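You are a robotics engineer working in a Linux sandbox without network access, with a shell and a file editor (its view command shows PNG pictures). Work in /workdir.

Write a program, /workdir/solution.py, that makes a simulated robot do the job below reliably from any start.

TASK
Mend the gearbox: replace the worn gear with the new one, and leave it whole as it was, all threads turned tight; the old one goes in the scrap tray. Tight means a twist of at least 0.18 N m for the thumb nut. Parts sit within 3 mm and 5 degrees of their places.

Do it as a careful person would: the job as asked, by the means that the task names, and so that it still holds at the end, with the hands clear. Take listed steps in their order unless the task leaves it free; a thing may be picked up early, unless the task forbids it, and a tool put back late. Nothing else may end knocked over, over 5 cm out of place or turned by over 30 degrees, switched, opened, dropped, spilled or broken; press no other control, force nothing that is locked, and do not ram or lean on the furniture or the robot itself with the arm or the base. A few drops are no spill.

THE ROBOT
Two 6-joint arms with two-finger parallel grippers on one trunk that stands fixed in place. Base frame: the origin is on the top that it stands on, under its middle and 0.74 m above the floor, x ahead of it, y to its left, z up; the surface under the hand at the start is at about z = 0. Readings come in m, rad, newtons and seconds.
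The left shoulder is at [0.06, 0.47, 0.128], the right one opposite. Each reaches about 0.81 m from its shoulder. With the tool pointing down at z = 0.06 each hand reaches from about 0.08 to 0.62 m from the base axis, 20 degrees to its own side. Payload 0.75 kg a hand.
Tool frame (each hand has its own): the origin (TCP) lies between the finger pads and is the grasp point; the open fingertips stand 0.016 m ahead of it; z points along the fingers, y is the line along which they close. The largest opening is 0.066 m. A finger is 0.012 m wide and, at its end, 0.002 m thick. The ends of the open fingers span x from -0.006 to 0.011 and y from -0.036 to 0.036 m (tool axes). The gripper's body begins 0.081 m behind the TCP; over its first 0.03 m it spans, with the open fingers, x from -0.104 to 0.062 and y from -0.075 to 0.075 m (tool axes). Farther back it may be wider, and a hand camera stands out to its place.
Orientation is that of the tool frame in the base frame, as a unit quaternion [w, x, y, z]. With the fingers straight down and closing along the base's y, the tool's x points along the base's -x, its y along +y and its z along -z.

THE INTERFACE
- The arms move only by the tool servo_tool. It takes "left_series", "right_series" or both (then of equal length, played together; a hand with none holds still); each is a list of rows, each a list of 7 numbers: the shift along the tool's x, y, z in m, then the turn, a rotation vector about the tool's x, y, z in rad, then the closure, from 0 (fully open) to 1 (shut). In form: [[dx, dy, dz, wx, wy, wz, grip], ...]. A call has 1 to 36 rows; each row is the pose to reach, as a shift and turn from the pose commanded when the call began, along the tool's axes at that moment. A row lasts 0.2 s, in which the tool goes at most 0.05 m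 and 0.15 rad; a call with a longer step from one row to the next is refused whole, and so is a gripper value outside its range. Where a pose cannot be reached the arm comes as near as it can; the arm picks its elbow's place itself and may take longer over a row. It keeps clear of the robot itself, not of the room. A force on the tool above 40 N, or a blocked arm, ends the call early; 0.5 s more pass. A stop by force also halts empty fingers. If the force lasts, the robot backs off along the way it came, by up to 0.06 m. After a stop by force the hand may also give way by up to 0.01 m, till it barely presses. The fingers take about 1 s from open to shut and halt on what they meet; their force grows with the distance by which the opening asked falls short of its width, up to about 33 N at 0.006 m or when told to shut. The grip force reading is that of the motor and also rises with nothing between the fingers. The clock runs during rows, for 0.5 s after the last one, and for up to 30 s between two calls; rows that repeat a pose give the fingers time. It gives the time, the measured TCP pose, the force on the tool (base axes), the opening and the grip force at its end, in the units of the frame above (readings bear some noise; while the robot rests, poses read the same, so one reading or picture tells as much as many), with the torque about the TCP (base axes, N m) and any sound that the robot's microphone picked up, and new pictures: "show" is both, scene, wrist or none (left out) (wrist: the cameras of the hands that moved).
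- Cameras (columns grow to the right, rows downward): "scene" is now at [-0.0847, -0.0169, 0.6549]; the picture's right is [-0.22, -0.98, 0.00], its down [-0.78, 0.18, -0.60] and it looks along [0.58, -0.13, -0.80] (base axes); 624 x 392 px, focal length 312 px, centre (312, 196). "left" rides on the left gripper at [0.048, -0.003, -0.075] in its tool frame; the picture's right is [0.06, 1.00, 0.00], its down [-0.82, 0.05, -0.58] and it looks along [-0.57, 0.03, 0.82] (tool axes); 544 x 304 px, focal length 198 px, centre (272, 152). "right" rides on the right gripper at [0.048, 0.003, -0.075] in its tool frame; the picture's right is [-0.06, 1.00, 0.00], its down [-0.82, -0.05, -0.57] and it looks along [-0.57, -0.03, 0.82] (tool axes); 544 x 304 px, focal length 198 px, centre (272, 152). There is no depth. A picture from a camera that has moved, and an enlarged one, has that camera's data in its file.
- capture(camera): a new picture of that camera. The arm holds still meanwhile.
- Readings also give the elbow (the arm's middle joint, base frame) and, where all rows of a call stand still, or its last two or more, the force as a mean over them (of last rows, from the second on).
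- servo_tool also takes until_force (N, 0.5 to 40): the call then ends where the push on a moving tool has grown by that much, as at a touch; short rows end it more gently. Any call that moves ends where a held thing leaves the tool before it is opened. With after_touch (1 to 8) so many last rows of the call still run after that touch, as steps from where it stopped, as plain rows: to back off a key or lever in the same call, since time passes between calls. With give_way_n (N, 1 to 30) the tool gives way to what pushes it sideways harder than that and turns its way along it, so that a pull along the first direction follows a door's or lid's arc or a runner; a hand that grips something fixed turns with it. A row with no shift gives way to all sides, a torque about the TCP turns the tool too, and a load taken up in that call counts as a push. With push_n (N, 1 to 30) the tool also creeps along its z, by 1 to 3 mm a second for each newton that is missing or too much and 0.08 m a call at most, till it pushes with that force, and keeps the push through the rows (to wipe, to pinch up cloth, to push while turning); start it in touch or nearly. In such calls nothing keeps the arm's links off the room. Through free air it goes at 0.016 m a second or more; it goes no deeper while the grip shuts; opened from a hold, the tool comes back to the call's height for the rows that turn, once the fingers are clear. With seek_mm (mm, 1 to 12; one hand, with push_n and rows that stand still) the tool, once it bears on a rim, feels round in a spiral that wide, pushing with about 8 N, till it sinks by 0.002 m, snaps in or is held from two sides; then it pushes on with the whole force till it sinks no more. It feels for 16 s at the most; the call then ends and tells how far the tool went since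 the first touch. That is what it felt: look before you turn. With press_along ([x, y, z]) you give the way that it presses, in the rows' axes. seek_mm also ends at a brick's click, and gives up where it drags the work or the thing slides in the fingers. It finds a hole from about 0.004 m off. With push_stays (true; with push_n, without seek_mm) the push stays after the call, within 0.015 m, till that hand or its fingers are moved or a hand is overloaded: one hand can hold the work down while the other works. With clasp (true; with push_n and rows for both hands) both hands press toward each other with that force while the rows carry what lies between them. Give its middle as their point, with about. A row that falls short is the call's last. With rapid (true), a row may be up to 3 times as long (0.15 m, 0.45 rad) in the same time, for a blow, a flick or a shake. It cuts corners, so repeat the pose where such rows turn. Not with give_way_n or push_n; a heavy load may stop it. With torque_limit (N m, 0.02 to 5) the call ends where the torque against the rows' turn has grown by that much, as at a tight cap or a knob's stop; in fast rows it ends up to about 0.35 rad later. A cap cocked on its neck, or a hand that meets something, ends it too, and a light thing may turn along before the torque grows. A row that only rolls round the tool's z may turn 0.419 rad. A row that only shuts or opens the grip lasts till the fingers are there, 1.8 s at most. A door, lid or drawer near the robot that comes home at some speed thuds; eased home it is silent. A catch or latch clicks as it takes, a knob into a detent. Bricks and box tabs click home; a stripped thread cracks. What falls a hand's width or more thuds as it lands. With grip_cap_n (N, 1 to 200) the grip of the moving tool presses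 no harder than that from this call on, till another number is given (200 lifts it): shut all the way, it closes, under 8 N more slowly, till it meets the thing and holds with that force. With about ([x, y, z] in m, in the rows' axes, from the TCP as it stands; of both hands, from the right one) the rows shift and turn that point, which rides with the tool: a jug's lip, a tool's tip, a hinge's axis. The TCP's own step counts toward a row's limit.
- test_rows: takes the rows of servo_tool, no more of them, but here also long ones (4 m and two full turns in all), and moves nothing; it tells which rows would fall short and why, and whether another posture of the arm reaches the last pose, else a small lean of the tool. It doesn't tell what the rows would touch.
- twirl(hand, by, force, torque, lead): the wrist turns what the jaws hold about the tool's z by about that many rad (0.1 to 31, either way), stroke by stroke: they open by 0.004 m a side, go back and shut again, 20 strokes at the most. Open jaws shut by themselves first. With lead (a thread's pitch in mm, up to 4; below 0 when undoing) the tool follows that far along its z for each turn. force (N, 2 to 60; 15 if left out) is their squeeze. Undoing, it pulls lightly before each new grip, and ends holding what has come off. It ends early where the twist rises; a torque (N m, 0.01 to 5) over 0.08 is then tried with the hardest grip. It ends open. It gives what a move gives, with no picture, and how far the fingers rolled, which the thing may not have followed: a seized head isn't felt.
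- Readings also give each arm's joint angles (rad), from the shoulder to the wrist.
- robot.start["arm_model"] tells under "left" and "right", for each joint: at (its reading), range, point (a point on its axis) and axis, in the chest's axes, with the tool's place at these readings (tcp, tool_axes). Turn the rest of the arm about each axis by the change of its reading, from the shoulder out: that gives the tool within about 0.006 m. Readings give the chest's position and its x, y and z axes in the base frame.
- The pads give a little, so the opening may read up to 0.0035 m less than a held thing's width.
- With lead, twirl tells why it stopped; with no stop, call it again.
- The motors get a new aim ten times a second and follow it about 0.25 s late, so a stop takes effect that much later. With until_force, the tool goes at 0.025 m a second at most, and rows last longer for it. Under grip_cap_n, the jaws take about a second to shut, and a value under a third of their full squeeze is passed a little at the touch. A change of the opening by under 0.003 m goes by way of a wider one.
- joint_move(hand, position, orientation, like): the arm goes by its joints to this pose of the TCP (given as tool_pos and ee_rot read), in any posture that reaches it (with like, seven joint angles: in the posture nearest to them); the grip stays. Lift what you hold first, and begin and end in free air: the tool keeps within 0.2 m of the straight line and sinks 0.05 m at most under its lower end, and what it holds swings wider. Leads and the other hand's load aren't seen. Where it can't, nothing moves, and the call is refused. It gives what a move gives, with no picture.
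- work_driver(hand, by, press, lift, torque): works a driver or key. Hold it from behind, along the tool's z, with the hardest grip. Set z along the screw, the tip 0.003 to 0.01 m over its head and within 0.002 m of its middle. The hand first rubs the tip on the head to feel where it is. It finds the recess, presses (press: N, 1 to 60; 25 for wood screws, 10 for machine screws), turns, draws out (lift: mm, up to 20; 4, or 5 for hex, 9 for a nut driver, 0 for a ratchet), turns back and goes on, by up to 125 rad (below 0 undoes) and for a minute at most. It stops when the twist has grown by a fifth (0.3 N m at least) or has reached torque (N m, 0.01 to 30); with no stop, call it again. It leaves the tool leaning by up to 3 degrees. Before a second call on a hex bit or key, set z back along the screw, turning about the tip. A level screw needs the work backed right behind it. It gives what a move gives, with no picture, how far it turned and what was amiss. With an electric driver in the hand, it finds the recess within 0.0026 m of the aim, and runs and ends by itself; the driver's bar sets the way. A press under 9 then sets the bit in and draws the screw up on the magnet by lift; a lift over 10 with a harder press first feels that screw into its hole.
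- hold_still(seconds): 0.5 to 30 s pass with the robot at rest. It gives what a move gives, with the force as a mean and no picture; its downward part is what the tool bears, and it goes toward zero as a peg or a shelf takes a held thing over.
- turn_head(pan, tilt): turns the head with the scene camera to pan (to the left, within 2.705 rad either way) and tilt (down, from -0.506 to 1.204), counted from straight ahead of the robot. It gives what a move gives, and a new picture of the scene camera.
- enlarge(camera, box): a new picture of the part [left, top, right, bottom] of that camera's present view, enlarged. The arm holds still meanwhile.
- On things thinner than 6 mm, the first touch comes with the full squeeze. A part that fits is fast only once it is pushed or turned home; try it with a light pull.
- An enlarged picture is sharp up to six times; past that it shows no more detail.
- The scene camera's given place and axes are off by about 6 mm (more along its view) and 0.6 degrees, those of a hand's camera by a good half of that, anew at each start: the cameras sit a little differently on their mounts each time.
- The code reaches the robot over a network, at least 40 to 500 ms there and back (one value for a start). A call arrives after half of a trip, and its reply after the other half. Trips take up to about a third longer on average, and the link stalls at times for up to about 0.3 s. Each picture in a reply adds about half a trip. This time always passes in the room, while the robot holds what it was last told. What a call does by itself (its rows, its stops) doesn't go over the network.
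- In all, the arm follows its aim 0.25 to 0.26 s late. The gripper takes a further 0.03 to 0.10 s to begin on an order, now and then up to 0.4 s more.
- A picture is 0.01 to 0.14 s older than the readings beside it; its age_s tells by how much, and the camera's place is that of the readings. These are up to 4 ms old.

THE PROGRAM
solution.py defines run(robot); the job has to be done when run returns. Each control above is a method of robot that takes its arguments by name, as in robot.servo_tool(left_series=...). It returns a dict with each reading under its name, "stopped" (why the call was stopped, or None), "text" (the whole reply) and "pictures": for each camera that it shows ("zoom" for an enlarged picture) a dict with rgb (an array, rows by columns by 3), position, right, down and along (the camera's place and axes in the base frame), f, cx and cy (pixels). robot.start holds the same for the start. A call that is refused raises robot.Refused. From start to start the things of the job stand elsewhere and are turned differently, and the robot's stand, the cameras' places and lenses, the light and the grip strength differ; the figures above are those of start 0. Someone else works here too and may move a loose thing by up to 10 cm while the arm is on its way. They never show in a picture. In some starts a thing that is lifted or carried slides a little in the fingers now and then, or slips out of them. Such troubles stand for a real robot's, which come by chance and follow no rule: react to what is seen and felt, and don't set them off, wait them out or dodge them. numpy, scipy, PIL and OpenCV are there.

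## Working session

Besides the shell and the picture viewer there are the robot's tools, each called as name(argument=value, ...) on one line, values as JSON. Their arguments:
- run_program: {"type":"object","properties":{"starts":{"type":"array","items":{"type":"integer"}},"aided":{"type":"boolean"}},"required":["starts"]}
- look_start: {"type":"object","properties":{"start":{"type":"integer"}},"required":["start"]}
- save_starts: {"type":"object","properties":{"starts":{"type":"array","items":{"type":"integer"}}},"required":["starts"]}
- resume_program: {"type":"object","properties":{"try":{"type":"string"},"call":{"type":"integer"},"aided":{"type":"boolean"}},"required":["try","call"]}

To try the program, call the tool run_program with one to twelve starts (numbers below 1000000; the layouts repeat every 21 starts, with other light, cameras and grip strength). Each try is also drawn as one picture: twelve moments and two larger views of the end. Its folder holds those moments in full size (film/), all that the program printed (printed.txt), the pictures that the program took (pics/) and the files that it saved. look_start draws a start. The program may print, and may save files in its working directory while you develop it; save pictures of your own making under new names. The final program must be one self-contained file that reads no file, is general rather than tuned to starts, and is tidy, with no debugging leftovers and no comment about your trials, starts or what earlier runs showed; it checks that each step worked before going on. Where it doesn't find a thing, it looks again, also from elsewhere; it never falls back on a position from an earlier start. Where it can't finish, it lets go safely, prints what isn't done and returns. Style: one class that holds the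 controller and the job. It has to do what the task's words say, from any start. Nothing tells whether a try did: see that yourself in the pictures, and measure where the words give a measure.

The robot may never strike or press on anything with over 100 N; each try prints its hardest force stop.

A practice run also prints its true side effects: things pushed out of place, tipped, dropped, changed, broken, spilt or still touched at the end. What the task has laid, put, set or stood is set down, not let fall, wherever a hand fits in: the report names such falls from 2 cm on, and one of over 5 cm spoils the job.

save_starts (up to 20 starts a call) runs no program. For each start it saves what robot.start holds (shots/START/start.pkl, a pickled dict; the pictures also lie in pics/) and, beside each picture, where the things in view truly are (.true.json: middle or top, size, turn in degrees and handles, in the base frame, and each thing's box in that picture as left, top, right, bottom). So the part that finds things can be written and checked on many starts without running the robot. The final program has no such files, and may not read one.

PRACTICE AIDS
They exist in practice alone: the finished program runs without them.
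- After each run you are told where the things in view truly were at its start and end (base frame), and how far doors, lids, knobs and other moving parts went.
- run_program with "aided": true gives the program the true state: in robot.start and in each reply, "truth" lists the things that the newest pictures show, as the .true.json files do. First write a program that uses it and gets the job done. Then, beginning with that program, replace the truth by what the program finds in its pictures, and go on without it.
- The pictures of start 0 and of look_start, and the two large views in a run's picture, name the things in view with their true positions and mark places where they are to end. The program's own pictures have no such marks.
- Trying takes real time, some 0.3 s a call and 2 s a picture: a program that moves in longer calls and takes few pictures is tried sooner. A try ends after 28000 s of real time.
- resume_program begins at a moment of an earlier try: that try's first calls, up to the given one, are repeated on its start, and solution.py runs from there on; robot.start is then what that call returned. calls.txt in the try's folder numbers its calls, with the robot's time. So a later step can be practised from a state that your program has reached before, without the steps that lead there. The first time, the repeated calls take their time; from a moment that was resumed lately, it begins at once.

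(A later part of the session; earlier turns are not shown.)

View /workdir/runs/048_start65/film.png

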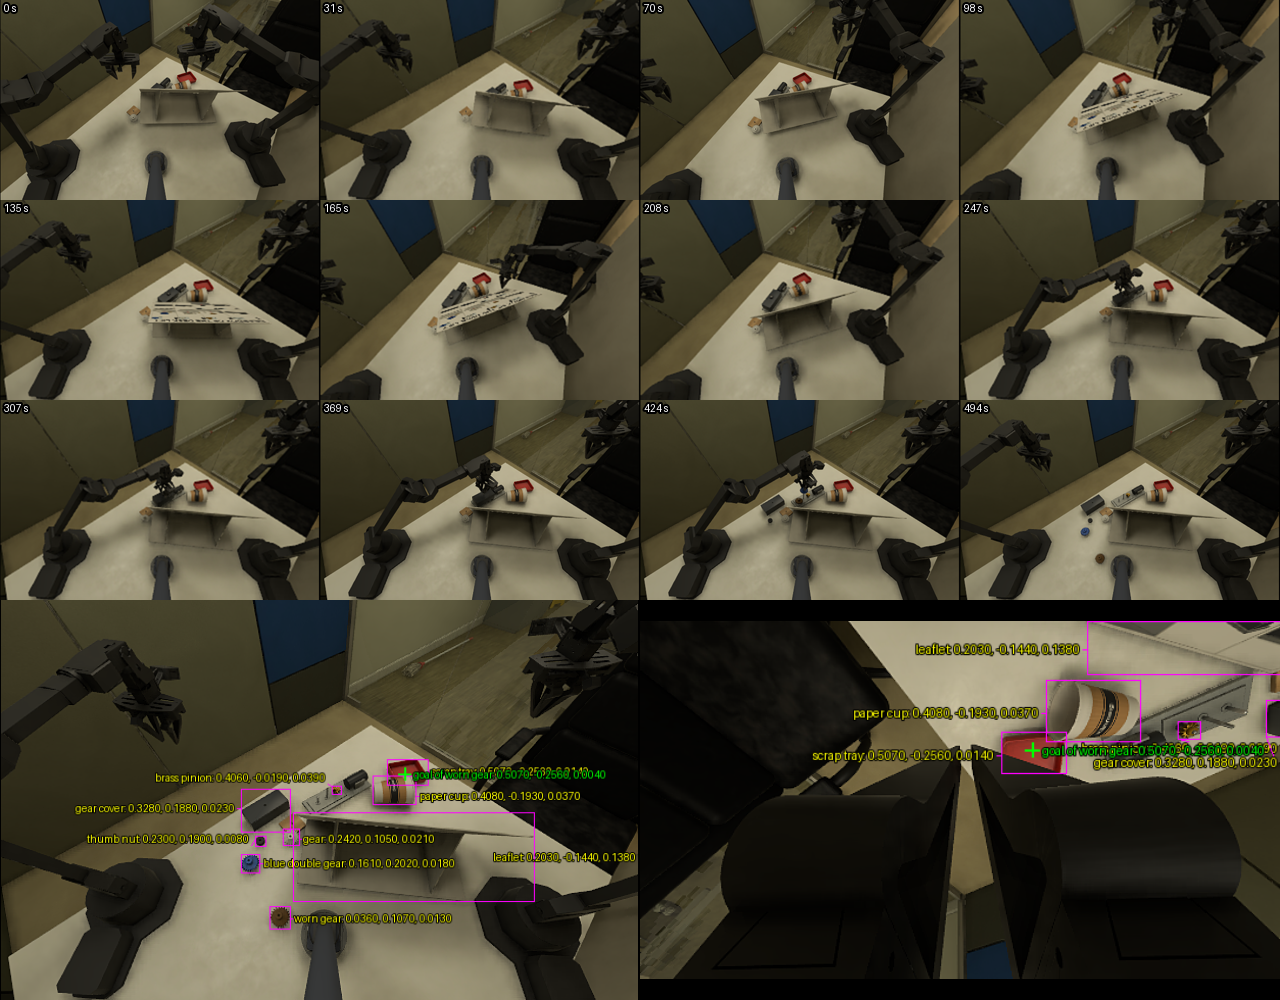

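```bash
cd /workdir && wc -l src/* && cat mk.sh final.sh && cat src/e_job.py
```

```text
   241 src/a_head.py
   309 src/b_arm.py
   190 src/c_eye.py
   289 src/d_survey.py
   727 src/e_job.py
   204 src/z_dev.py
  1960 total
cat /workdir/src/[a-y]_*.py /workdir/src/z_dev.py - > /workdir/solution.py
cd /workdir
python3 - <<'PY'
import glob
parts=[open(f).read().strip('\n') for f in sorted(glob.glob('src/[a-y]_*.py'))]
open('solution.py','w').write('\n\n'.join(parts)+'\n\n\ndef run(robot):\n    GearboxMender(robot).run()\n')
PY

    # ---------------------------------------------------------------- looking with a hand

    def seat(self, name, height=0.0):
        return self.place["housing"] @ frame(PARTS[name]["seat"] + height * UP, self.turned[name] * UP)

    def set_housing(self, pose):
        self.place["housing"] = pose
        for name, height in self.fitted.items():
            self.place[name] = self.seat(name, height)

    def carried(self, hand):
        return self.tool(hand) @ self.held[hand][1]

    def load(self, hand):
        """The solids of what the hand holds, in the base frame."""
        if hand not in self.held:
            return []
        return [apply(self.carried(hand), points) for points in PARTS[self.held[hand][0]]["solids"]]

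    def level(self, hand, pose, noise=0.012):
        """Learns the arm's error from a thing seen at pose that stands level on the table. Gives its new pose."""
        before, turn = self.tool(hand), np.cross(pose[:3, 2], UP)
        self.learn_error(hand, [2, 3, 4], np.r_[-pose[2, 3], turn[:2]], (0.002, noise, noise), pose[:3, 3])
        self.trust_reading(hand)
        return self.tool(hand) @ inv(before) @ pose

    def match_housing(self, view, spread, hidden=()):
        edges, hulls = list(HOUSING["edges"]), list(self.hulls["housing"])
        for name, height in self.fitted.items():
            part, seat = PARTS[name], inv(self.place["housing"]) @ self.seat(name, height)
            edges += [placed(seat, rows) for rows in part["edges"] + part["teeth"] * (name == self.toothed)]
            hulls += [faces(points) for points in self.solids(name, seat)]
        return self.match(view, np.vstack(edges), hulls, self.place["housing"], spread, hidden)

    def see_housing(self, spread=(0.004, 0.003, 0.002, 0.04)):
        view = self.look("left", apply(self.place["housing"], prism(oblong(-0.075, 0.08, 0.042), 0.012, 0.06)))
        pose, share = self.best(lambda spread: self.match_housing(view, spread, self.load("left")),
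                                [np.multiply(spread, (wide, 1 + wide / 4, 1, 1)) for wide in (1, 1.1, 2.5)], 0.62)
        if share < 0.42:
            self.lose("housing")
        self.set_housing(pose)
        return view

    def survey_housing(self, spread=(0.012, 0.008, 0.07, 0.08)):
        """Looks at the whole housing from above and learns the arm's error there."""
        self.travel("left", self.stretched("left", self.place["housing"] @ frame((0.04, 0, 0.105)) @ FLIP))
        view = self.see_housing(spread)
        pose = self.place["housing"]
        seen = self.level("left", pose)
        self.set_housing(frame(apply(seen, 0.04 * UP) - 0.04 * UP, yaw(seen) * UP))
        view["pose"] = self.place["housing"] @ inv(pose) @ view["pose"]
        return view

    def see_fitted(self, name, view):
        """Measures the height and the turn of a part in the housing. Gives its pose relative to its seat."""
        guess = self.seat(name, self.fitted[name] + 0.002)
        spread = (0.002, 0.012, 0.02, 0.08 if name == "cover" else PARTS[name]["pitch"] / 2)
        pose, share = self.best(lambda spread: self.match_shape(view, name, guess, spread), [spread] * 2, 0.6)
        if share < 0.35:
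            self.lose(name)
        pose = inv(self.seat(name)) @ pose
        self.fitted[name] = pose[2, 3] * (pose[2, 3] > 0.002)
        self.turned[name] += yaw(pose) * (name != "cover")
        self.toothed = name if "gear" in name else None
        self.set_housing(self.place["housing"])
        return pose

    def see_part(self, hand, name, spread):
        """Measures a loose part. A toppled one that is seen edge on shows too little, and stays as it was noted."""
        view = self.look(hand, self.surround(name, self.place[name], 0.006 + spread[0]))
        if tilt(self.place[name]) > self.TOPPLED and abs(self.aspect(name, self.place[name], view)) < 0.5:
            return
        pose, share = self.best(lambda spread: self.match_shape(view, name, self.place[name], spread),
                                [np.multiply(spread, wide) for wide in (1, 1.1, 1.6)], 0.65)
        if share < 0.42 or np.vstack(self.solids(name, pose))[:, 2].min() < -0.016:
            self.lose(name)
        self.place[name] = pose

    def see_tray(self, hand):
        view = self.look(hand)
        pose, share = self.best(lambda spread: self.match_shape(view, "tray", self.place["tray"], spread, self.load(hand)),
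                                [np.multiply((0.025, 0.012, 0.1, 0.1), wide) for wide in (0.6, 1, 1.4)], 0.6)
        if share < 0.35:
            self.lose("tray")
        self.place["tray"] = frame((*pose[:2, 3], 0), yaw(pose) * UP)

    def feel_grasp(self, hand):
        if not self.holds(hand):
            raise RuntimeError(f"the {self.held[hand][0]} has left the fingers")

    def see_grasp(self, hand):
        """Measures how the held part sits in the fingers. Tells whether it could be seen."""
        self.feel_grasp(hand)
        name, guess = self.held[hand][0], self.carried(hand)
        if tilt(FLIP @ self.held[hand][1]) > 1.0:
            return False
        view = self.look(hand, self.surround(name, guess, 0.005))
        pose, share = self.best(lambda spread: self.match_shape(view, name, guess, spread),
                                [(0.003, 0.005, 0.04, 0.14), (0.005, 0.007, 0.12, 0.14), (0.01, 0.01, 0.35, 0.14)], 0.74)
        if share > 0.4:
            self.held[hand] = name, inv(self.tool(hand)) @ pose
        return share > 0.4

    # ---------------------------------------------------------------- picking and placing

    def grip_for(self, name, pose):
        """The tool's place in the part's frame and the width for gripping it: by its top, or its rim if it has toppled."""
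        part = PARTS[name]
        if tilt(pose) > self.TOPPLED:
            return (-self.PADS[0, 3], 0, part["rim"][0]), part["rim"][1]
        return np.multiply(part["hold"], (-1, 0, 1)), part["width"]

    def grasp_pose(self, hand, name, pose, roll=0.0):
        """The tool's pose for gripping a part, as near to its axis as the table and the reach allow; or None."""
        toward = self.place["housing"] if name in self.fitted else self.facing(hand, pose[:3, 3])
        turn = roll + (np.arctan2(pose[2, 1], pose[2, 0]) if tilt(pose) > self.TOPPLED else yaw(inv(pose) @ toward))
        if name in ("cover", "thumb nut"):
            turn -= wrap(turn, PARTS[name]["pitch"])
        pads = pose @ spin(turn) @ frame(self.grip_for(name, pose)[0]) @ FLIP @ self.PADS
        floor = np.vstack(self.solids(name, pose))[:, 2].min()
        tips, body = [(-0.003, 0, 0.016), (0.008, 0, 0.016)], prism(oblong(-0.104, 0.062, 0.06), -0.081, -0.11)
        for lean in sorted(np.arange(-2.7, 2.7, 0.05), key=abs):
            tool = pads @ frame(turn=(0, lean, 0)) @ inv(self.PADS)
            tool = shifted(tool, max(0, floor + 0.002 - apply(tool, tips)[:, 2].min()) * UP)
            if (tilt(tool @ FLIP) < 0.86 and apply(tool, body)[:, 2].min() > 0.014
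                    and all(self.reaches(hand, shifted(tool, 0.03 * way + 0.003 * self.outward(hand, tool[:3, 3])))
                            for way in (UP, -tool[:3, 2]))):
                return tool
        return None

    def best_grasp(self, hand, name):
        """The grip on a part with most room round the hand and least roll and lean.

        Gives its merit, and the tool's pose relative to the part or None."""
        pose, options = self.place[name], [(-1.0, None)]
        for roll in np.linspace(0, 2 * np.pi, 1 if name in self.fitted else 2 if name == "cover" else 12, endpoint=False):
            tool = self.grasp_pose(hand, name, pose, roll)
            if tool is not None:
                cost = 0.002 * abs(yaw(inv(self.facing(hand, tool[:3, 3])) @ tool)) + 0.02 * tilt(inv(pose) @ tool @ FLIP)
                cost += 0.05 * abs(tool[2, 1]) * (tilt(pose) > self.TOPPLED)
                cost += 0.012 * sum(norm(offset(tool, other) * (25, 25, 25, 1, 1, 1)) < 0.7 for other in self.missed)
                room = min(0.015, *(self.clearance(hand, self.joints_for(hand, tool @ frame(back)), [name])
                                    for back in ((0, 0, 0), (0.01, 0, -0.05))))
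                options.append((room - cost, inv(pose) @ tool))
        return max(options, key=lambda option: option[0])

    def approach(self, hand, name, back):
        """Goes to a point behind the best grip for a part. Gives that grip, which counts as missed until it has worked."""
        _, grasp = self.best_grasp(hand, name)
        if grasp is None:
            raise RuntimeError(f"the {name} is out of reach")
        self.missed.append(self.place[name] @ grasp)
        self.travel(hand, self.place[name] @ grasp @ frame(back))
        return grasp

    def feel_down(self, hand, name, grasp):
        """Goes the last bit to the grip on a toppled part. If the fingertips meet its support, it lies that much higher."""
        if not self.slide(hand, self.place[name] @ grasp, 0.004, until_force=15):
            self.place[name] = shifted(self.place[name], (self.tool(hand) - self.place[name] @ grasp)[2, 3] * UP)
            self.rise(hand, 0.002)

    def pick(self, hand, name):
        """Grips a part that lies somewhere or sits in the housing, and lifts it free."""
        self.make_way(hand)
        fitted, width = name in self.fitted, self.grip_for(name, self.place[name])[1]
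        self.jaws(hand, width + 0.024)
        if fitted:
            self.see_fitted(name, self.survey_housing())
        elif tilt(self.place[name]) < self.TOPPLED:
            self.approach(hand, name, (0.035 if name == "cover" else 0.01, 0, -0.05))
            self.missed.pop()
            self.calibrate(hand)
            self.see_part(hand, name, (0.018, 0.012, 0.1, 0.14))
            width = self.grip_for(name, self.place[name])[1]
            self.jaws(hand, width + 0.024)
        grasp = self.approach(hand, name, (0, 0, -0.02))
        wide, narrow = (0.004, 0.003, 0.03, 0.06), (0.002, 0.002, 0.02, 0.04)
        over = [(0.02, wide)] * 2 if name == "cover" else []  # The cover leaves the fingers little room.
        short = 0.012 * (tilt(self.place[name]) > self.TOPPLED)
        for back, spread in over + [(short, wide), (short, narrow)]:
            if fitted:
                self.see_housing()
            else:
                self.see_part(hand, name, spread)
            self.settle(hand, self.place[name] @ grasp @ frame(-back * UP))
        if short:
            self.feel_down(hand, name, grasp)
        if not self.grip(hand, width, 28):
            self.lose(name)
        self.missed.clear()
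        self.fitted.pop(name, None)
        grasp, corners = inv(self.tool(hand)) @ self.place[name], np.vstack(self.solids(name))
        self.held[hand] = name, shifted(grasp, (0, -apply(grasp, PARTS[name]["middle"] * UP)[1], 0))
        del self.place[name]
        on_housing = self.distances(corners, ["housing"]).min() < 0.012 or fitted
        self.rise(hand, max(0.02, 0.084 - corners[:, 2].min()) if on_housing else 0.03, 0.008)
        self.feel_grasp(hand)

    def release(self, hand, lift=0.03):
        self.place[self.held[hand][0]] = self.carried(hand)
        del self.held[hand]
        self.jaws(hand, self.arms[hand]["width"] + 0.016)
        self.rise(hand, lift, 0.012)

    def set_down(self, hand, goal):
        """Lowers the tool to goal and on until the held part rests on something, and lets it go."""
        for depth in np.arange(0.006, 0.035, 0.005):
            self.slide(hand, shifted(goal, -depth * UP), 0.006, touch=True)
            self.feel_grasp(hand)
            if self.tool(hand)[2, 3] - (goal[2, 3] - depth) > 0.005:
                return self.release(hand, 0.035)
        raise RuntimeError("no support was felt")

    def rest(self, name, floor=0.0):
        """Notes that a part that was let go has come to rest upright."""
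        pose, middle = self.place[name], PARTS[name]["middle"] * UP
        way = np.cross(pose[:3, 2], UP)
        level = moved(pose, np.r_[0, 0, 0, way / (norm(way) + 1e-9) * tilt(pose)])
        self.place[name] = shifted(level, apply(pose, middle) - apply(level, middle))
        self.place[name][2, 3] = floor

    def standing(self, hand, spot):
        """The tool's pose that sets the held part on the table, as nearly upright as the hand can lean."""
        name, grasp = self.held[hand]
        lean = np.clip(np.arctan2(grasp[0, 2], -grasp[2, 2]), -0.85, 0.62)
        tool = self.facing(hand, spot) @ FLIP @ frame(turn=(0, lean, 0))
        corners = np.vstack(self.solids(name, tool @ grasp))
        return shifted(tool, spot - (*corners.mean(0)[:2], corners[:, 2].min()))

    def free_spots(self, hand, name):
        """The spots in a hand's reach at which the table is bare for a part, best first: near the housing,
        so far from the edge that a slipping part would not roll off, and not where parts are passed to the other hand."""
        table = self.see_table()
        room, inside = depth_in(table["bare"]), depth_in(self.table_top(table))
        reach, shared = (norm((GRID - self.shoulder(side))[..., :2], axis=2) for side in (hand, self.other(hand)))
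        cost = norm(GRID - self.place["housing"][:3, 3], axis=2) + 0.1 * (shared < 0.57)
        cost += 3 * np.maximum(0, (0.07 if name == "cover" else 0.13) - inside)
        free = ((room > 0.036) & (reach > 0.24) & (reach < 0.56))[::7, ::7]
        for spot in GRID[::7, ::7][free][np.argsort(cost[::7, ::7][free])]:
            if room[cells_at(np.vstack(self.solids(name, self.facing(hand, spot))))].min() > 0.012:
                yield spot

    def hand_room(self, hand, name, spot):
        """How well a hand gets at a part that stands at a spot."""
        goal = self.grasp_pose(hand, name, self.facing(hand, spot * (1, 1, 0)))
        if goal is None:
            return -1.0
        room = min(self.clearance(hand, self.joints_for(hand, goal @ frame(back)), [name], False)
                   for back in ((0, 0, 0), (0.01, 0, -0.05)))
        return min(room, 0.035) - 0.02 * tilt(goal @ FLIP)

    def other(self, hand):
        return self.HANDS[hand == "left"]

    def park(self, hand):
        """Stands the held part on the table; one that the other hand will need, where that takes it best."""
        name, options = self.held[hand][0], []
        relay = hand == "right" or name == "worn gear"
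        for spot in self.free_spots(hand, name):
            goal = self.standing(hand, spot)
            if self.reaches(hand, shifted(goal, 0.05 * UP)):
< truncated lines 278-422 >
...    rows = [[0, 0, sink * share, 0, 0, turn * share, arm["closure"]] for share in shares.tolist()]
        self.note(self.robot.servo_tool(left_series=rows, **options))

    def grip_nut(self, roll, force):
        """Rolls the open hand back, centres it on the stud and grips the nut."""
        self.jaws("left", 0.042)
        self.roll(roll)
        self.set_housing(self.place["housing"])
        turn = yaw(inv(self.place["thumb nut"]) @ self.tool("left"))
        self.settle("left", self.place["thumb nut"] @ frame(PARTS["thumb nut"]["hold"], turn * UP) @ FLIP)
        if not self.grip("left", PARTS["thumb nut"]["width"], force):
            raise RuntimeError("the fingers missed the thumb nut")

    def recentre(self):
        """Looks again at the gearbox and at the nut's height, from above the nut."""
        self.jaws("left", 0.048)
        self.roll(0)
        self.see_fitted("thumb nut", self.see_housing((0.005, 0.003, 0.002, 0.15)))

    def straddle_nut(self):
        self.jaws("left", 0.048)
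        self.see_fitted("thumb nut", self.survey_housing())
        self.travel("left", self.place["housing"] @ frame((0, 0, 0.1)) @ FLIP)
        self.see_housing()
        hold = frame(PARTS["thumb nut"]["hold"], -self.turned["thumb nut"] * UP)
        self.settle("left", self.place["thumb nut"] @ hold @ FLIP)
        self.see_housing()

    def unscrew(self):
        """Turns the nut until it has left its thread and lies loose on the stud, unless it has fallen off."""
        self.seek("thumb nut")
        if "thumb nut" not in self.fitted:
            return
        self.bring_into_reach()
        self.straddle_nut()
        for stroke in range(8):
            self.grip_nut(-2.9 if stroke else 0, 15 if stroke else 25)
            self.roll(2.9, 0.41 if stroke else 0.2)
            self.fitted["thumb nut"] = min(0.006, self.fitted["thumb nut"] + 0.00085)
            if stroke in (0, 3, 7):
                self.recentre()
        self.rise("left", 0.02)
        if self.fitted["thumb nut"] < 0.0045:
            raise RuntimeError("the thumb nut has not come loose")

    def twist(self):
        return self.reading["left_torque"][2] - np.median(self.idle_twist or [0.05])

    def tighten(self):
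        """Turns the nut on in small steps. Tells whether it became tight."""
        self.grip_nut(1.5, 200)
        twists = [0.0]
        while len(twists) < 30 and (len(twists) < 8 or np.mean(twists[-3:]) > 0.06):
            self.roll(self.q["left"][5] - 0.05)
            twists.append(self.twist())
            if min(twists[-2:]) > self.TWIST - 0.02 and np.mean(twists[-2:]) > self.TWIST:
                return True
        return False

    def screw_on(self):
        """Runs the nut down the stud and turns it tight."""
        if "thumb nut" not in self.fitted:
            self.put_in("thumb nut")
        self.straddle_nut()
        for stroke in range(14):
            self.grip_nut(2.9, 10)
            if self.fitted["thumb nut"] > 0.005:
                self.trim("left", self.tool("left")[:3, 3], -0.004 * UP, lifter=1, touch=True)
            self.roll(-2.9, 0.3, 0.001, torque_limit=0.1)
            resisted = self.reading["stopped"] or self.twist() > 0.08
            if not resisted:
                self.idle_twist.append(self.reading["left_torque"][2])
                self.fitted["thumb nut"] = max(0.0, self.fitted["thumb nut"] - 0.0009)
            if resisted or stroke % 3 == 2:
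                self.recentre()
            if resisted and self.fitted["thumb nut"] < 0.003 and self.tighten():
                self.recentre()
                self.rise("left", 0.03)
                return
        raise RuntimeError("the thumb nut does not become tight")

    # ---------------------------------------------------------------- putting parts in

    def height(self):
        """How far the held part is above its seat."""
        return apply(inv(self.seat(self.held["left"][0])), self.carried("left")[:3, 3])[2]

    def over_seat(self, height):
        """The tool's pose that has the held part at this height above its seat."""
        name, grasp = self.held["left"]
        pose = self.seat(name, height)
        turn = yaw(inv(self.place["housing"]) @ pose @ inv(grasp))
        if name != "double gear" or abs(turn) > 0.6:
            pose = pose @ spin(wrap(turn, PARTS[name]["pitch"]) - turn)
        return pose @ inv(grasp)

    def bore(self):
        """The mouth of the held part's bore, in the tool frame."""
        name, grasp = self.held["left"]
        return apply(grasp, (0, 0, 0.043 if name == "cover" else 0))

    def check_grasp(self):
        """Makes sure that the left hand holds its part straight and by its top."""
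        name = self.held["left"][0]
        if (not self.see_grasp("left") or tilt(FLIP @ self.held["left"][1]) > 0.3
                or self.arms["left"]["width"] != PARTS[name]["width"]):
            raise RuntimeError(f"the {name} has to be gripped anew")

    def align(self, height, aside=(0, 0, 0)):
        """Centres the held part over its shaft, or over a point a little aside of it."""
        for _ in range(3):
            self.settle("left", shifted(self.over_seat(height), aside), self.bore(), 0.0028)
            self.check_grasp()
            if self.held["left"][0] != "cover":
                self.see_housing()
            miss = apply(self.over_seat(height), self.bore()) + aside - apply(self.tool("left"), self.bore())
            if norm(miss[:2]) < 0.001:
                return

    def lower(self, height):
        """Lowers the held part along its shaft towards a height, and gives the height that it reaches.

        A short way is left to the shoulder, whose turn moves the tool almost straight down."""
        way = (height - self.height()) * UP
        if norm(way) < 0.02:
            self.trim("left", apply(self.tool("left"), self.bore()), way, lifter=1, touch=True)
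        else:
            self.slide("left", shifted(self.tool("left"), way), 0.006, touch=True)
        self.feel_grasp("left")
        return self.height()

    def enter(self, name):
        """Gets the held part's bore onto its shaft. Where it lands on the tip, it is lifted and tried a little aside.

        A small part is aimed slightly short of the shaft, as the soft arm slides it outward when it touches."""
        entry, (short, step) = PARTS[name]["entry"], (0, 0.0026) if name == "cover" else (0.0013, 0.0013)
        axes = self.facing("left", self.seat(name)[:3, 3])[:3, :2]
        for way in ((0, 0), (0, 0), (1, 0), (0, -1), (0, 1), (-1, 0), (2, 0), (0, -2), (0, 2)):
            self.align(entry + 0.006, axes @ (np.multiply(way, step) + (short, 0)))
            if any(self.lower(entry - 0.008) < entry - 0.0035 for _ in range(2)):
                return
            self.rise("left", entry + 0.008 - self.height(), 0.008)
        raise RuntimeError(f"the {name} does not go onto its shaft")

    def mesh(self, name):
        """Presses the held gear down. Where its teeth land on those of its neighbours, it is lifted and turned."""
        self.toothed = None
        for turn in np.diff((0, 1, -1, 0.5, -0.5, 2, -2, 1.5, -1.5, 0.25, -0.75)) * PARTS[name]["pitch"]:
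            if self.lower(-0.005) < 0.006:
                return
            self.rise("left", 0.007, 0.004)
            self.trim("left", apply(self.tool("left"), self.bore()), np.zeros(3), turn)
        raise RuntimeError(f"the {name} does not mesh")

    def step_aside(self):
        """Goes to where the camera sees the housing past a held cover."""
        self.travel("left", self.place["housing"] @ frame((0.03, -0.09, 0.137)) @ FLIP)

    def rehearse_cover(self):
        """Measures the housing with the empty hand, coming the way the cover will, so with the same play in the joints."""
        self.survey_housing()
        self.step_aside()
        self.travel("left", self.place["housing"] @ frame((0, 0, 0.13)) @ FLIP)
        self.settle("left", self.place["housing"] @ frame((0, 0, 0.097)) @ FLIP, leeway=0.004)
        self.see_housing((0.008, 0.005, 0.002, 0.06))

    def fit(self, name):
        """Slides the held part onto its shaft, down to its seat; the nut, as far as its thread."""
        self.check_grasp()
        if name == "cover":
            known = self.place["housing"]
            self.step_aside()
            self.see_housing((0.012, 0.006, 0.04, 0.06))
            if norm((self.place["housing"] - known)[:2, 3]) > 0.016:
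                self.lose("housing")
            self.set_housing(known)
        self.travel("left", self.over_seat(0.085 - PARTS[name]["seat"][2]))
        self.check_grasp()
        if name == "cover":
            self.align(0.04)
        else:
            self.see_housing((0.008, 0.005, 0.002, 0.06))
        self.enter(name)
        if "gear" in name:
            self.mesh(name)
        else:
            self.lower(0.002 if name == "thumb nut" else -0.005)
        height = self.height()
        self.release("left")
        self.fitted[name] = 0.006 if name == "thumb nut" else height * (height > 0.006)
        self.set_housing(self.place["housing"])

    def sits(self, name):
        """Looks whether a part is down in its seat; the nut, on the start of its thread."""
        if name not in self.fitted:
            return False
        pose = self.see_fitted(name, self.survey_housing())
        return pose[2, 3] < (0.0085 if name == "thumb nut" else 0.003) and (name != "cover" or abs(yaw(pose)) < 0.06)

    # ---------------------------------------------------------------- the job

    def bring_into_reach(self):
        if not self.in_reach(self.place["housing"]):
            self.move_housing(self.working_place())
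        if not self.in_reach(self.place["housing"]):
            raise RuntimeError("the gearbox is out of reach")

    def fetch(self, hand, name, least=-0.5):
        """Picks a part up. The other hand first stands it elsewhere if this one has less than the least room there,
        or if the part has toppled and the other hand gets at it much better."""
        other = self.other(hand)
        if tilt(self.place[name]) > self.TOPPLED:
            relay = self.best_grasp(hand, name)[0] < self.best_grasp(other, name)[0] - 0.015
        else:
            room, rather = (self.hand_room(side, name, self.place[name][:3, 3]) for side in (hand, other))
            relay = room < min(least, rather)
        if relay and name not in self.fitted:
            self.pick(other, name)
            self.park(other)
            self.seek(name)
        self.pick(hand, name)

    def take_out(self, name):
        self.seek(name)
        self.fetch("left", name)
        self.park("left")
        self.turned["new gear"] = self.turned["worn gear"]

    def put_in(self, name):
        self.seek(name)
        if self.sits(name):
            return
        if name == "cover" and self.place[name][2, 3] < 0.006:
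            self.rehearse_cover()
        self.fetch("left", name)
        self.fit(name)
        if not self.sits(name):
            raise RuntimeError(f"the {name} does not sit in its place")

    def put_back(self):
        """Slides the gearbox back if it was moved by much."""
        for _ in range(4):
            goal = inv(self.pulled) @ self.place["housing"]
            if norm(offset(goal, self.place["housing"]) * (1, 1, 0, 0, 0, 0.1)) < 0.02:
                return
            self.move_housing(goal)
        raise RuntimeError("the gearbox does not slide back")

    def scrap(self, name):
        """Lays a gear into the tray, with the hand that has more room there."""
        self.seek(name)
        self.seek("tray")
        if not self.in_tray(name):
            self.look_again("cup", "tray", name)
            hand = max(self.HANDS, key=lambda hand: self.tray_pose(hand)[0] + 0.004 * (hand == "left"))
            self.fetch(hand, name, 0.003 if hand == "right" else -0.5)
            self.lay_in_tray(hand, name)
            self.see_part(hand, name, (0.018, 0.008, 0.1, 0.14))
            if not self.in_tray(name):
                self.lose(name)
        self.make_way()

    def recover(self):
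        """Lifts the hands clear and sets down what they still hold."""
        for hand in self.HANDS:
            if hand in self.held and not self.holds(hand):
                self.lost[self.held[hand][0]] = self.carried(hand)[:3, 3]
                del self.held[hand]
            if hand not in self.held and self.arms[hand]["closure"] == 1:
                self.jaws(hand, max(self.gap(hand), 0.02) + 0.016)
            lowest = np.vstack([apply(self.tool(hand), 0.016 * UP), *self.load(hand)])[:, 2].min()
            if lowest < 0.08:
                raised = self.lifted(hand, self.q[hand], self.tool(hand)[2, 3] + 0.084 - lowest)
                self.slide(hand, self.tool(hand, raised), 0.01)
            if hand in self.held:
                self.feel_grasp(hand)
                self.park(hand)

    def attempt(self, step, *arguments):
        """Runs a step, and after any trouble starts it afresh with empty hands."""
        self.patience = self.TRIES
        while True:
            try:
                if self.patience < self.TRIES:
                    self.recover()
                if self.bumped:
                    self.bumped = False
                    self.look_again("leaflet", "cup")
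                if "housing" in self.lost:
                    self.find_housing()
                return step(*arguments)
            except self.troubles as trouble:
                self.patience -= 1
                if self.patience <= 0:
                    raise
                print(f"Trying again, as {trouble}.")

    def give_up(self):
        """Sets down what the hands hold and takes them away."""
        for step in (self.recover, self.recover, self.make_way):
            try:
                step()
            except self.troubles as trouble:
                print(f"Could not clear the hands, as {trouble}.")

    def run(self):
        steps = [("finding the things", self.survey), ("undoing the thumb nut", self.unscrew)]
        steps += [(f"taking out the {name}", self.take_out, name)
                  for name in ("thumb nut", "cover", "double gear", "worn gear")]
        steps += [(f"putting in the {name}", self.put_in, name)
                  for name in ("new gear", "double gear", "cover", "thumb nut")]
        steps += [("tightening the thumb nut", self.screw_on), ("putting the gearbox back", self.put_back),
                  ("scrapping the worn gear", self.scrap, "worn gear")]
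        for done, (_, *step) in enumerate(steps):
            try:
                self.attempt(*step)
            except self.troubles as trouble:
                self.give_up()
                print(f"Stopped, as {trouble}. Not done: {', '.join(step[0] for step in steps[done:])}.")
                return
        print("The gearbox is mended and tight, and the worn gear lies in the scrap tray.")
```

```bash
cd /workdir && cat src/d_survey.py
```

```text
    # ---------------------------------------------------------------- looking over the table

    def solids(self, name, pose=None):
        return [apply(self.place[name] if pose is None else pose, points) for points in SHAPES[name]["solids"]]

    def covered(self, view, bodies, margin=0.0):
        """The cells of the table that these bodies hide in a picture."""
        return 1 - sample(self.unhidden(view, bodies, margin), project(view, GRID))

    def map_table(self, view):
        """Lays a picture onto the table's plane and adds the tints against the table, the roughness and the bare cells."""
        tone = sample(cv2.GaussianBlur(np.log(view["rgb"] + 12), (0, 0), 0.8), project(view, GRID))
        rough = norm(np.dstack(np.gradient(tone, axis=(0, 1))), axis=2)
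        tint = tone @ np.array([[1 / 3, 1, 0], [1 / 3, -1, -1], [1 / 3, 0, 1]], np.float32)
        smooth = cv2.erode(((rough < 0.04) & (tone.min(2) > 0)).astype(np.uint8), np.ones((3, 3)))
        count, labels, stats, _ = cv2.connectedComponentsWithStats(smooth)
        patches = [label for label in range(1, count) if stats[label, cv2.CC_STAT_AREA] > 1500]
        if not patches:
            raise RuntimeError("the table is not in view")
        tints = np.array([np.median(tint[labels == label], axis=0) for label in patches])
        main = np.argmax(stats[patches, cv2.CC_STAT_AREA] * np.exp(3 * tints[:, 0]))
        alike = np.all(np.abs(tints - tints[main]) < (0.35, 0.06, 0.08), axis=1)
        bare = np.isin(labels, np.array(patches)[alike]).astype(np.float32)
        weight = cv2.GaussianBlur(bare, (0, 0), 25)[..., None]
        table = (cv2.GaussianBlur(tint * bare[..., None], (0, 0), 25) + 1e-3 * tints[main]) / (weight + 1e-3)
        return dict(view, tint=tint - table, rough=rough, bare=bare)

    def table_top(self, table):
        """The cells of a map that lie within the table's outline. The leaflet is as white, but no part of it."""
        bare = table["bare"] * (1 - self.covered(table, self.solids("leaflet") if "leaflet" in self.place else [], 0.01))
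        outline = cv2.convexHull(np.argwhere(bare if bare.any() else table["bare"])[:, ::-1].astype(np.int32))
        return cv2.erode(cv2.fillConvexPoly(np.zeros_like(bare), outline, 1), np.ones((5, 5)), borderValue=0)

    def candidates(self, view, name, least=0.04):
        """The places that look most like the thing, best first. A lost one may also lie on other things."""
        shape, eye = SHAPES[name], view["pose"][:3, 3]
        low = self.place.keys() - {"trunk", "cup", "leaflet"} if name in self.lost else set()
        bodies = [points for other in self.place.keys() - low for points in self.solids(other)]
        bodies += [drum(0.12, 0, 0.13) + self.shoulder(hand) * (1, 1, 0) for hand in self.HANDS]
        scatter = np.add((0.25, 0.08, 0.08), 0.35 * np.abs(shape["tint"]))
        like = np.exp(-(((view["tint"] - shape["tint"]) / scatter) ** 2).sum(2)) * (1 - view["bare"])
        like *= 1 - self.covered(view, bodies + view["fingers"], 0.006)
        if norm(shape["tint"]) < 0.3:
            like *= np.minimum(view["rough"] / 0.15, 1)
        if name in self.lost:
            like *= 1 - 0.6 * self.covered(view, [points for other in low for points in self.solids(other)], 0.002)
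            like *= (0.4 + 0.6 * self.table_top(view)) / (1 + (norm((GRID - self.lost[name])[..., :2], axis=2) / 0.2) ** 2)
        elif shape["middle"] < 0.1:
            like *= self.table_top(view)
        size = np.sqrt(np.prod(np.ptp(np.vstack(shape["solids"])[:, :2], axis=0))) / 0.002
        score = cv2.GaussianBlur(like.astype(np.float32), (0, 0), size / 3, borderType=cv2.BORDER_CONSTANT)
        if name in self.lost:  # What reaches much farther than the thing is something else.
            slant, straight = np.eye(int(2 * size)), np.ones((1, int(3 * size)))
            score -= np.max([cv2.morphologyEx(score, cv2.MORPH_OPEN, bar.astype(np.uint8))
                             for bar in (slant, slant[::-1], straight, straight.T)], axis=0)
        least = max(least, 0.3 * score.max())
        for _ in range(4):
            row, column = np.unravel_index(score.argmax(), score.shape)
            if score[row, column] < least:
                return
            foot = GRID[row, column]
            ray = foot + np.outer(np.arange(0.12, shape["middle"] - 1e-6, -0.001), (eye - foot) / eye[2])
            lands = self.distances(ray, low - {"tray"}) < shape["middle"]
            yield ray[np.argmax(lands) if lands.any() else -1] - shape["middle"] * UP
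            cv2.circle(score, (int(column), int(row)), int(size), 0, -1)

    @staticmethod
    def resting_poses(name, spot, lean):
        """Poses in which the thing may rest at a spot, leaning by this much."""
        shape = SHAPES[name]
        for way in np.arange(8 if 0 < lean < np.pi else 1) * np.pi / 4:
            for turn in np.linspace(0, shape["pitch"], int(shape["pitch"] / 0.6) + 1, endpoint=False):
                pose = frame(turn=(lean * np.cos(way), lean * np.sin(way), 0)) @ spin(turn)
                corners = apply(pose, np.vstack(shape["solids"]))
                yield shifted(pose, spot - (*apply(pose, shape["middle"] * UP)[:2], corners[:, 2].min()))

    def likeness(self, name, pose, table):
        """How well a thing at this pose agrees with a map: from 0 down, the more it hides bare table or other
        colours, or floats."""
        shape = SHAPES[name]
        bodies = [apply(pose, points) for points in shape.get("walls", shape["solids"])]
        covered = self.covered(table, bodies) - self.covered(table, []) > 0.5
        if not covered.any():
            return -1.0
        bare = cv2.morphologyEx(table["bare"], cv2.MORPH_OPEN, np.ones((21, 21) if "walls" in shape else (1, 1)))
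        tints, value = table["tint"][covered], -1.5 * bare[covered].mean()
        if name in PARTS:
            miss = np.median(tints, axis=0) - shape["tint"]
            value -= 1.5 * (max(0, norm(miss[1:]) - 0.2) + max(0, miss[0] - 0.45))
        else:
            value -= 8 * max(0, abs(np.vstack(self.solids(name, pose))[:, 2].min()) - 0.012)
        if name == "thumb nut":  # Only its underside shows brass.
            value -= 0.3 * ((np.mean(tints[:, 2] < -0.35) > 0.05) != (self.aspect(name, pose, table) < 0.2))
        return value

    @staticmethod
    def aspect(name, pose, view):
        """How squarely a thing's top faces a camera: 1 from above, 0 edge on, -1 from below."""
        way = apply(inv(pose), view["pose"][:3, 3]) - SHAPES[name]["middle"] * UP
        return way[2] / norm(way)

    def identify(self, camera, name, spot, table, leans):
        """Fits the thing, at these tilts and turned any way, to a close picture of a spot.

        Gives its pose and how well it fits; less if it is seen edge on, or is not all in the picture."""
        shape, corners = SHAPES[name], np.vstack(SHAPES[name]["solids"])
        size = norm(corners[:, :2], axis=1).max()
        view = self.look(camera, drum(1.3 * size + 0.025, 0, corners[:, 2].max()) + spot)
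        eye = view["pose"][:3, 3]
        nearer = [points for other in self.place if other != name and size < 0.1 for points in self.solids(other)
                  if norm((points.mean(0) - eye)[:2]) < norm((spot - eye)[:2]) and points[:, 2].max() > spot[2] + 0.035]

        def rated(guess, spread):
            pose, share = self.match_shape(view, name, guess, spread, nearer)
            shown = sample(self.unhidden(view, []), project(view, apply(pose, shape["edges"][0][:, :3]))[None]).mean()
            share *= min(1, shown / 0.7) * (name not in PARTS or min(1, abs(self.aspect(name, pose, view)) / 0.45))
            share -= 0.03 * np.sum(tilt(pose) > np.array([0.12, self.TOPPLED]))
            return pose, share + self.likeness(name, pose, table)

        def refined(fit):
            for narrow, turn in ((0.6, 0), (0.6, shape["pitch"] / 2), (0.2, 0)):
                spread = level * (narrow, 1, 1 + 4 * (tilt(fit[0]) > 0.12), narrow)
                fit = max(fit, rated(fit[0] @ spin(turn), spread), key=lambda fit: fit[1])
            return fit

        fits, rise = [], 0.005 + min(0.01, spot[2])
        level = np.array([0.012 + 0.3 * size, rise, 0.03, np.clip(shape["pitch"] / 2, 0.01, 0.3)])
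        for lean in leans:
            slant = min(0.35, 0.5 * np.sin(lean))
            spread = (0.007 + 0.2 * size, rise, slant, max(slant, level[3])) if slant > 0.1 else level
            fits += [rated(pose, spread) for pose in self.resting_poses(name, spot, lean)]
            if max(fit[1] for fit in fits) > 0.65:
                break
        fits.sort(key=lambda fit: -fit[1])
        return max(map(refined, fits[:1 + len(fits) // 10]), key=lambda fit: fit[1])

    def find(self, name, table, camera="scene", falls=()):
        """Looks for a thing in a map of the table and at the spots onto which it may have fallen; a lost part may
        have toppled. If it is there, notes its place and tells how well it fits."""
        self.place.pop(name, None)
        lost, leans, spots = name in self.lost, SHAPES[name].get("leans", [0]), list(self.candidates(table, name))
        trials = [(spot, leans[:2]) for spot in (*falls[:1], *spots, *falls[1:])]
        trials += [(spot, leans[2:]) for spot in (*spots[:2], *falls[1:]) if leans[2:] and (lost or name not in PARTS)]
        best = (frame(), 0.0)
        for spot, some in trials:
            best = max(best, self.identify(camera, name, spot, table, some), key=lambda fit: fit[1])
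            if best[1] > 0.55 + 0.07 * lost + 0.1 * (tilt(best[0]) > self.TOPPLED):
                break
        if best[1] < 0.4 + 0.07 * lost:
            return 0.0
        self.place[name] = best[0]
        if name in PARTS and tilt(best[0]) > self.TOPPLED and abs(self.aspect(name, best[0], table)) < 0.6:
            self.ground(name, table["pose"][:3, 3])
        return best[1]

    def ground(self, name, eye):
        """Shifts a part whose distance is unsure along the line of sight, to where it rests on something."""
        corners, heights = np.vstack(self.solids(name)), np.arange(-0.025, 0.025, 0.001)
        way = (eye - corners.mean(0)) / (eye - corners.mean(0))[2]
        free = np.array([min(points[:, 2].min(), self.distances(points, self.place.keys() - {name, "tray"}).min()) > 0
                         for points in corners + heights[:, None, None] * way])
        self.place[name] = shifted(self.place[name], min(heights[1:][free[1:] > free[:-1]], key=abs, default=0) * way)

    def see_table(self, pan=0.05):
        """Maps the table with the scene camera."""
        if pan == self.pan:
            return self.map_table(self.look("scene"))
        self.pan, view = pan, self.as_view(self.robot.turn_head(pan=pan, tilt=0.95)["pictures"]["scene"])
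        self.lenses["scene"] = dict(view, pose=shifted(view["pose"], self.scene_shift))
        return self.map_table(self.lenses["scene"])

    def find_by_hand(self, name, point, falls=(), sides=((0, 0.04),)):
        """Looks for a thing near a point with the camera of a hand that gets there, from one side after the other
        until it is seen well. Each side is a turn about the point and a distance from it."""
        hand, fits = "left" if norm((point - self.shoulder("left"))[:2]) < 0.66 else "right", []
        self.make_way(hand)
        self.jaws(hand, self.OPENING)
        for turn, back in sides:
            spot = apply(self.facing(hand, point * (1, 1, 0)) @ spin(turn), (back, 0, 0.1))
            spot -= max(0, norm((spot - self.shoulder(hand))[:2]) - 0.51) * self.outward(hand, spot)
            low = self.joints_for(hand, frame(spot, np.arctan2(*(spot - point)[1::-1]) * UP) @ FLIP)
            above = max((self.lifted(hand, low, height) for height in (0.14, 0.2, 0.25, 0.3)),
                        key=lambda q: min(self.clearance(hand, q), 0.015))
            self.travel(hand, self.tool(hand, above))
            self.calibrate(hand)
            fits.append((self.find(name, self.map_table(self.look(hand)), hand, falls), self.place.get(name)))
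            if fits[-1][0] > 0.62:
                break
        share, pose = max(fits, key=lambda fit: fit[0])
        if share:
            self.place[name] = pose
        return share

    def locate(self, name):
        """Searches the table for a thing: with the scene camera, turned this way and that, then with the hands."""
        self.make_way()
        if any(self.find(name, self.see_table(pan)) for pan in (0.05, -0.35, 0.4)):
            return
        for bearing, reach in ((-0.7, 0.54), (-1.15, 0.54), (-0.85, 0.38), (-1.3, 0.38), (-0.95, 0.65), (-1.2, 0.7)):
            point = self.shoulder("left") * (1, 1, 0) + reach * np.array([np.cos(bearing), np.sin(bearing), 0])
            if self.find_by_hand(name, point):
                return
        self.patience -= 4
        raise RuntimeError(f"the {name} was not found")

    def lose(self, name):
        """Notes that a thing is not where it was thought to be, and ends the present step."""
        self.lost[name], self.toothed = self.place[name][:3, 3], None
        self.fitted.pop(name, None)
        raise RuntimeError(f"the {name} is not where it was")

    def seek(self, name):
        """Finds a thing again if it is lost. A part may have rolled away, or have fallen onto the housing."""
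        if name not in self.lost:
            return
        places, all_round = [(self.lost[name], ())], ((0, 0.09), (1.05, 0.11), (-1.05, 0.11))
        if name in PARTS:
            self.make_way()
            self.place.pop(name, None)
            middle, *falls = apply(self.place["housing"], [(0.025, 0, 0), *PARTS[name]["falls"]])
            places.insert(int(norm((self.lost[name] - self.seat(name)[:3, 3])[:2]) > 0.085), (middle, falls))
            spots = list(self.candidates(self.see_table(), name, 0.12))
            places = [(spot, (), all_round) for spot in spots[:1] if spot[2] < 0.003] + places
        share = next(filter(None, (self.find_by_hand(name, *place) for place in places)), 0.0)
        if not share:
            self.locate(name)
        if name in PARTS and share < 0.55:
            rough, corners = self.place[name], np.vstack(self.solids(name))
            self.lost[name] = np.r_[corners.mean(0)[:2], max(0, corners[:, 2].min())]
            if self.find_by_hand(name, self.lost[name], [self.lost[name]] * 2, all_round) <= share:
                self.place[name] = rough
        del self.lost[name]
        if name in PARTS and name != "cover":
            pose = inv(self.seat(name)) @ self.place[name]
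            if norm(pose[:2, 3]) < 0.009 and tilt(pose) < 0.2:
                self.fitted[name] = max(0.0, pose[2, 3])
                self.set_housing(self.place["housing"])

    def find_housing(self):
        """Finds the housing roughly, then with the left hand's camera. Gives the shift between the two places."""
        name = "gearbox" if "cover" in self.fitted else "housing"
        known = {thing: self.place.pop(thing) for thing in self.place.keys() & {"housing", *self.fitted}}
        try:
            if name not in self.place:
                self.locate(name)
            pose = self.place.pop(name)
        finally:
            self.place.update(known)
        self.set_housing(frame((*pose[:2, 3], 0), yaw(pose) * UP))
        if self.arms["left"]["mount_fit"] < 0.65:
            self.travel("left", self.stretched("left", self.place["housing"] @ frame((0.1, 0, 0.16)) @ FLIP))
            self.calibrate("left")
        self.survey_housing((0.035, 0.01, 0.08, 0.08))
        self.lost.pop("housing", None)
        return (self.place["housing"] - pose)[:3, 3] * (1, 1, 0)

    def look_again(self, *names):
        """Notes the new places of those of these things that the scene camera shows to have been moved."""
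        self.make_way()
        table = self.see_table()
        for name in self.place.keys() & names - self.lost.keys():
            known, least = self.place[name], 0.55 if name in PARTS else 0.4
            if self.find(name, table) < least or not 0.02 < norm((self.place[name] - known)[:2, 3]) < 0.15:
                self.place[name] = known

    def survey(self):
        """Finds the things on the table."""
        self.make_way()
        self.calibrate("left")
        self.place = {"trunk": frame()}
        table = self.see_table()
        for name in ("leaflet", "gearbox", "tray", "block", "cup", "new gear"):
            self.find(name, table)
        for name in ("leaflet", "cup"):
            if name not in self.place:
                self.find(name, self.see_table(-0.35))
        if tilt(self.place.get("leaflet", frame())) > 0.09:
            self.push_off()
            raise RuntimeError("the leaflet's stand was propped up")
        if "tray" not in self.place:
            self.locate("tray")
        shift = self.find_housing()
        self.scene_shift += shift
        self.lenses["scene"]["pose"] = shifted(self.lenses["scene"]["pose"], shift)
        for name in self.place.keys() - self.fitted.keys() - {"housing", "trunk"}:
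            self.place[name] = shifted(self.place[name], shift)
        if "new gear" not in self.place:
            self.locate("new gear")
```

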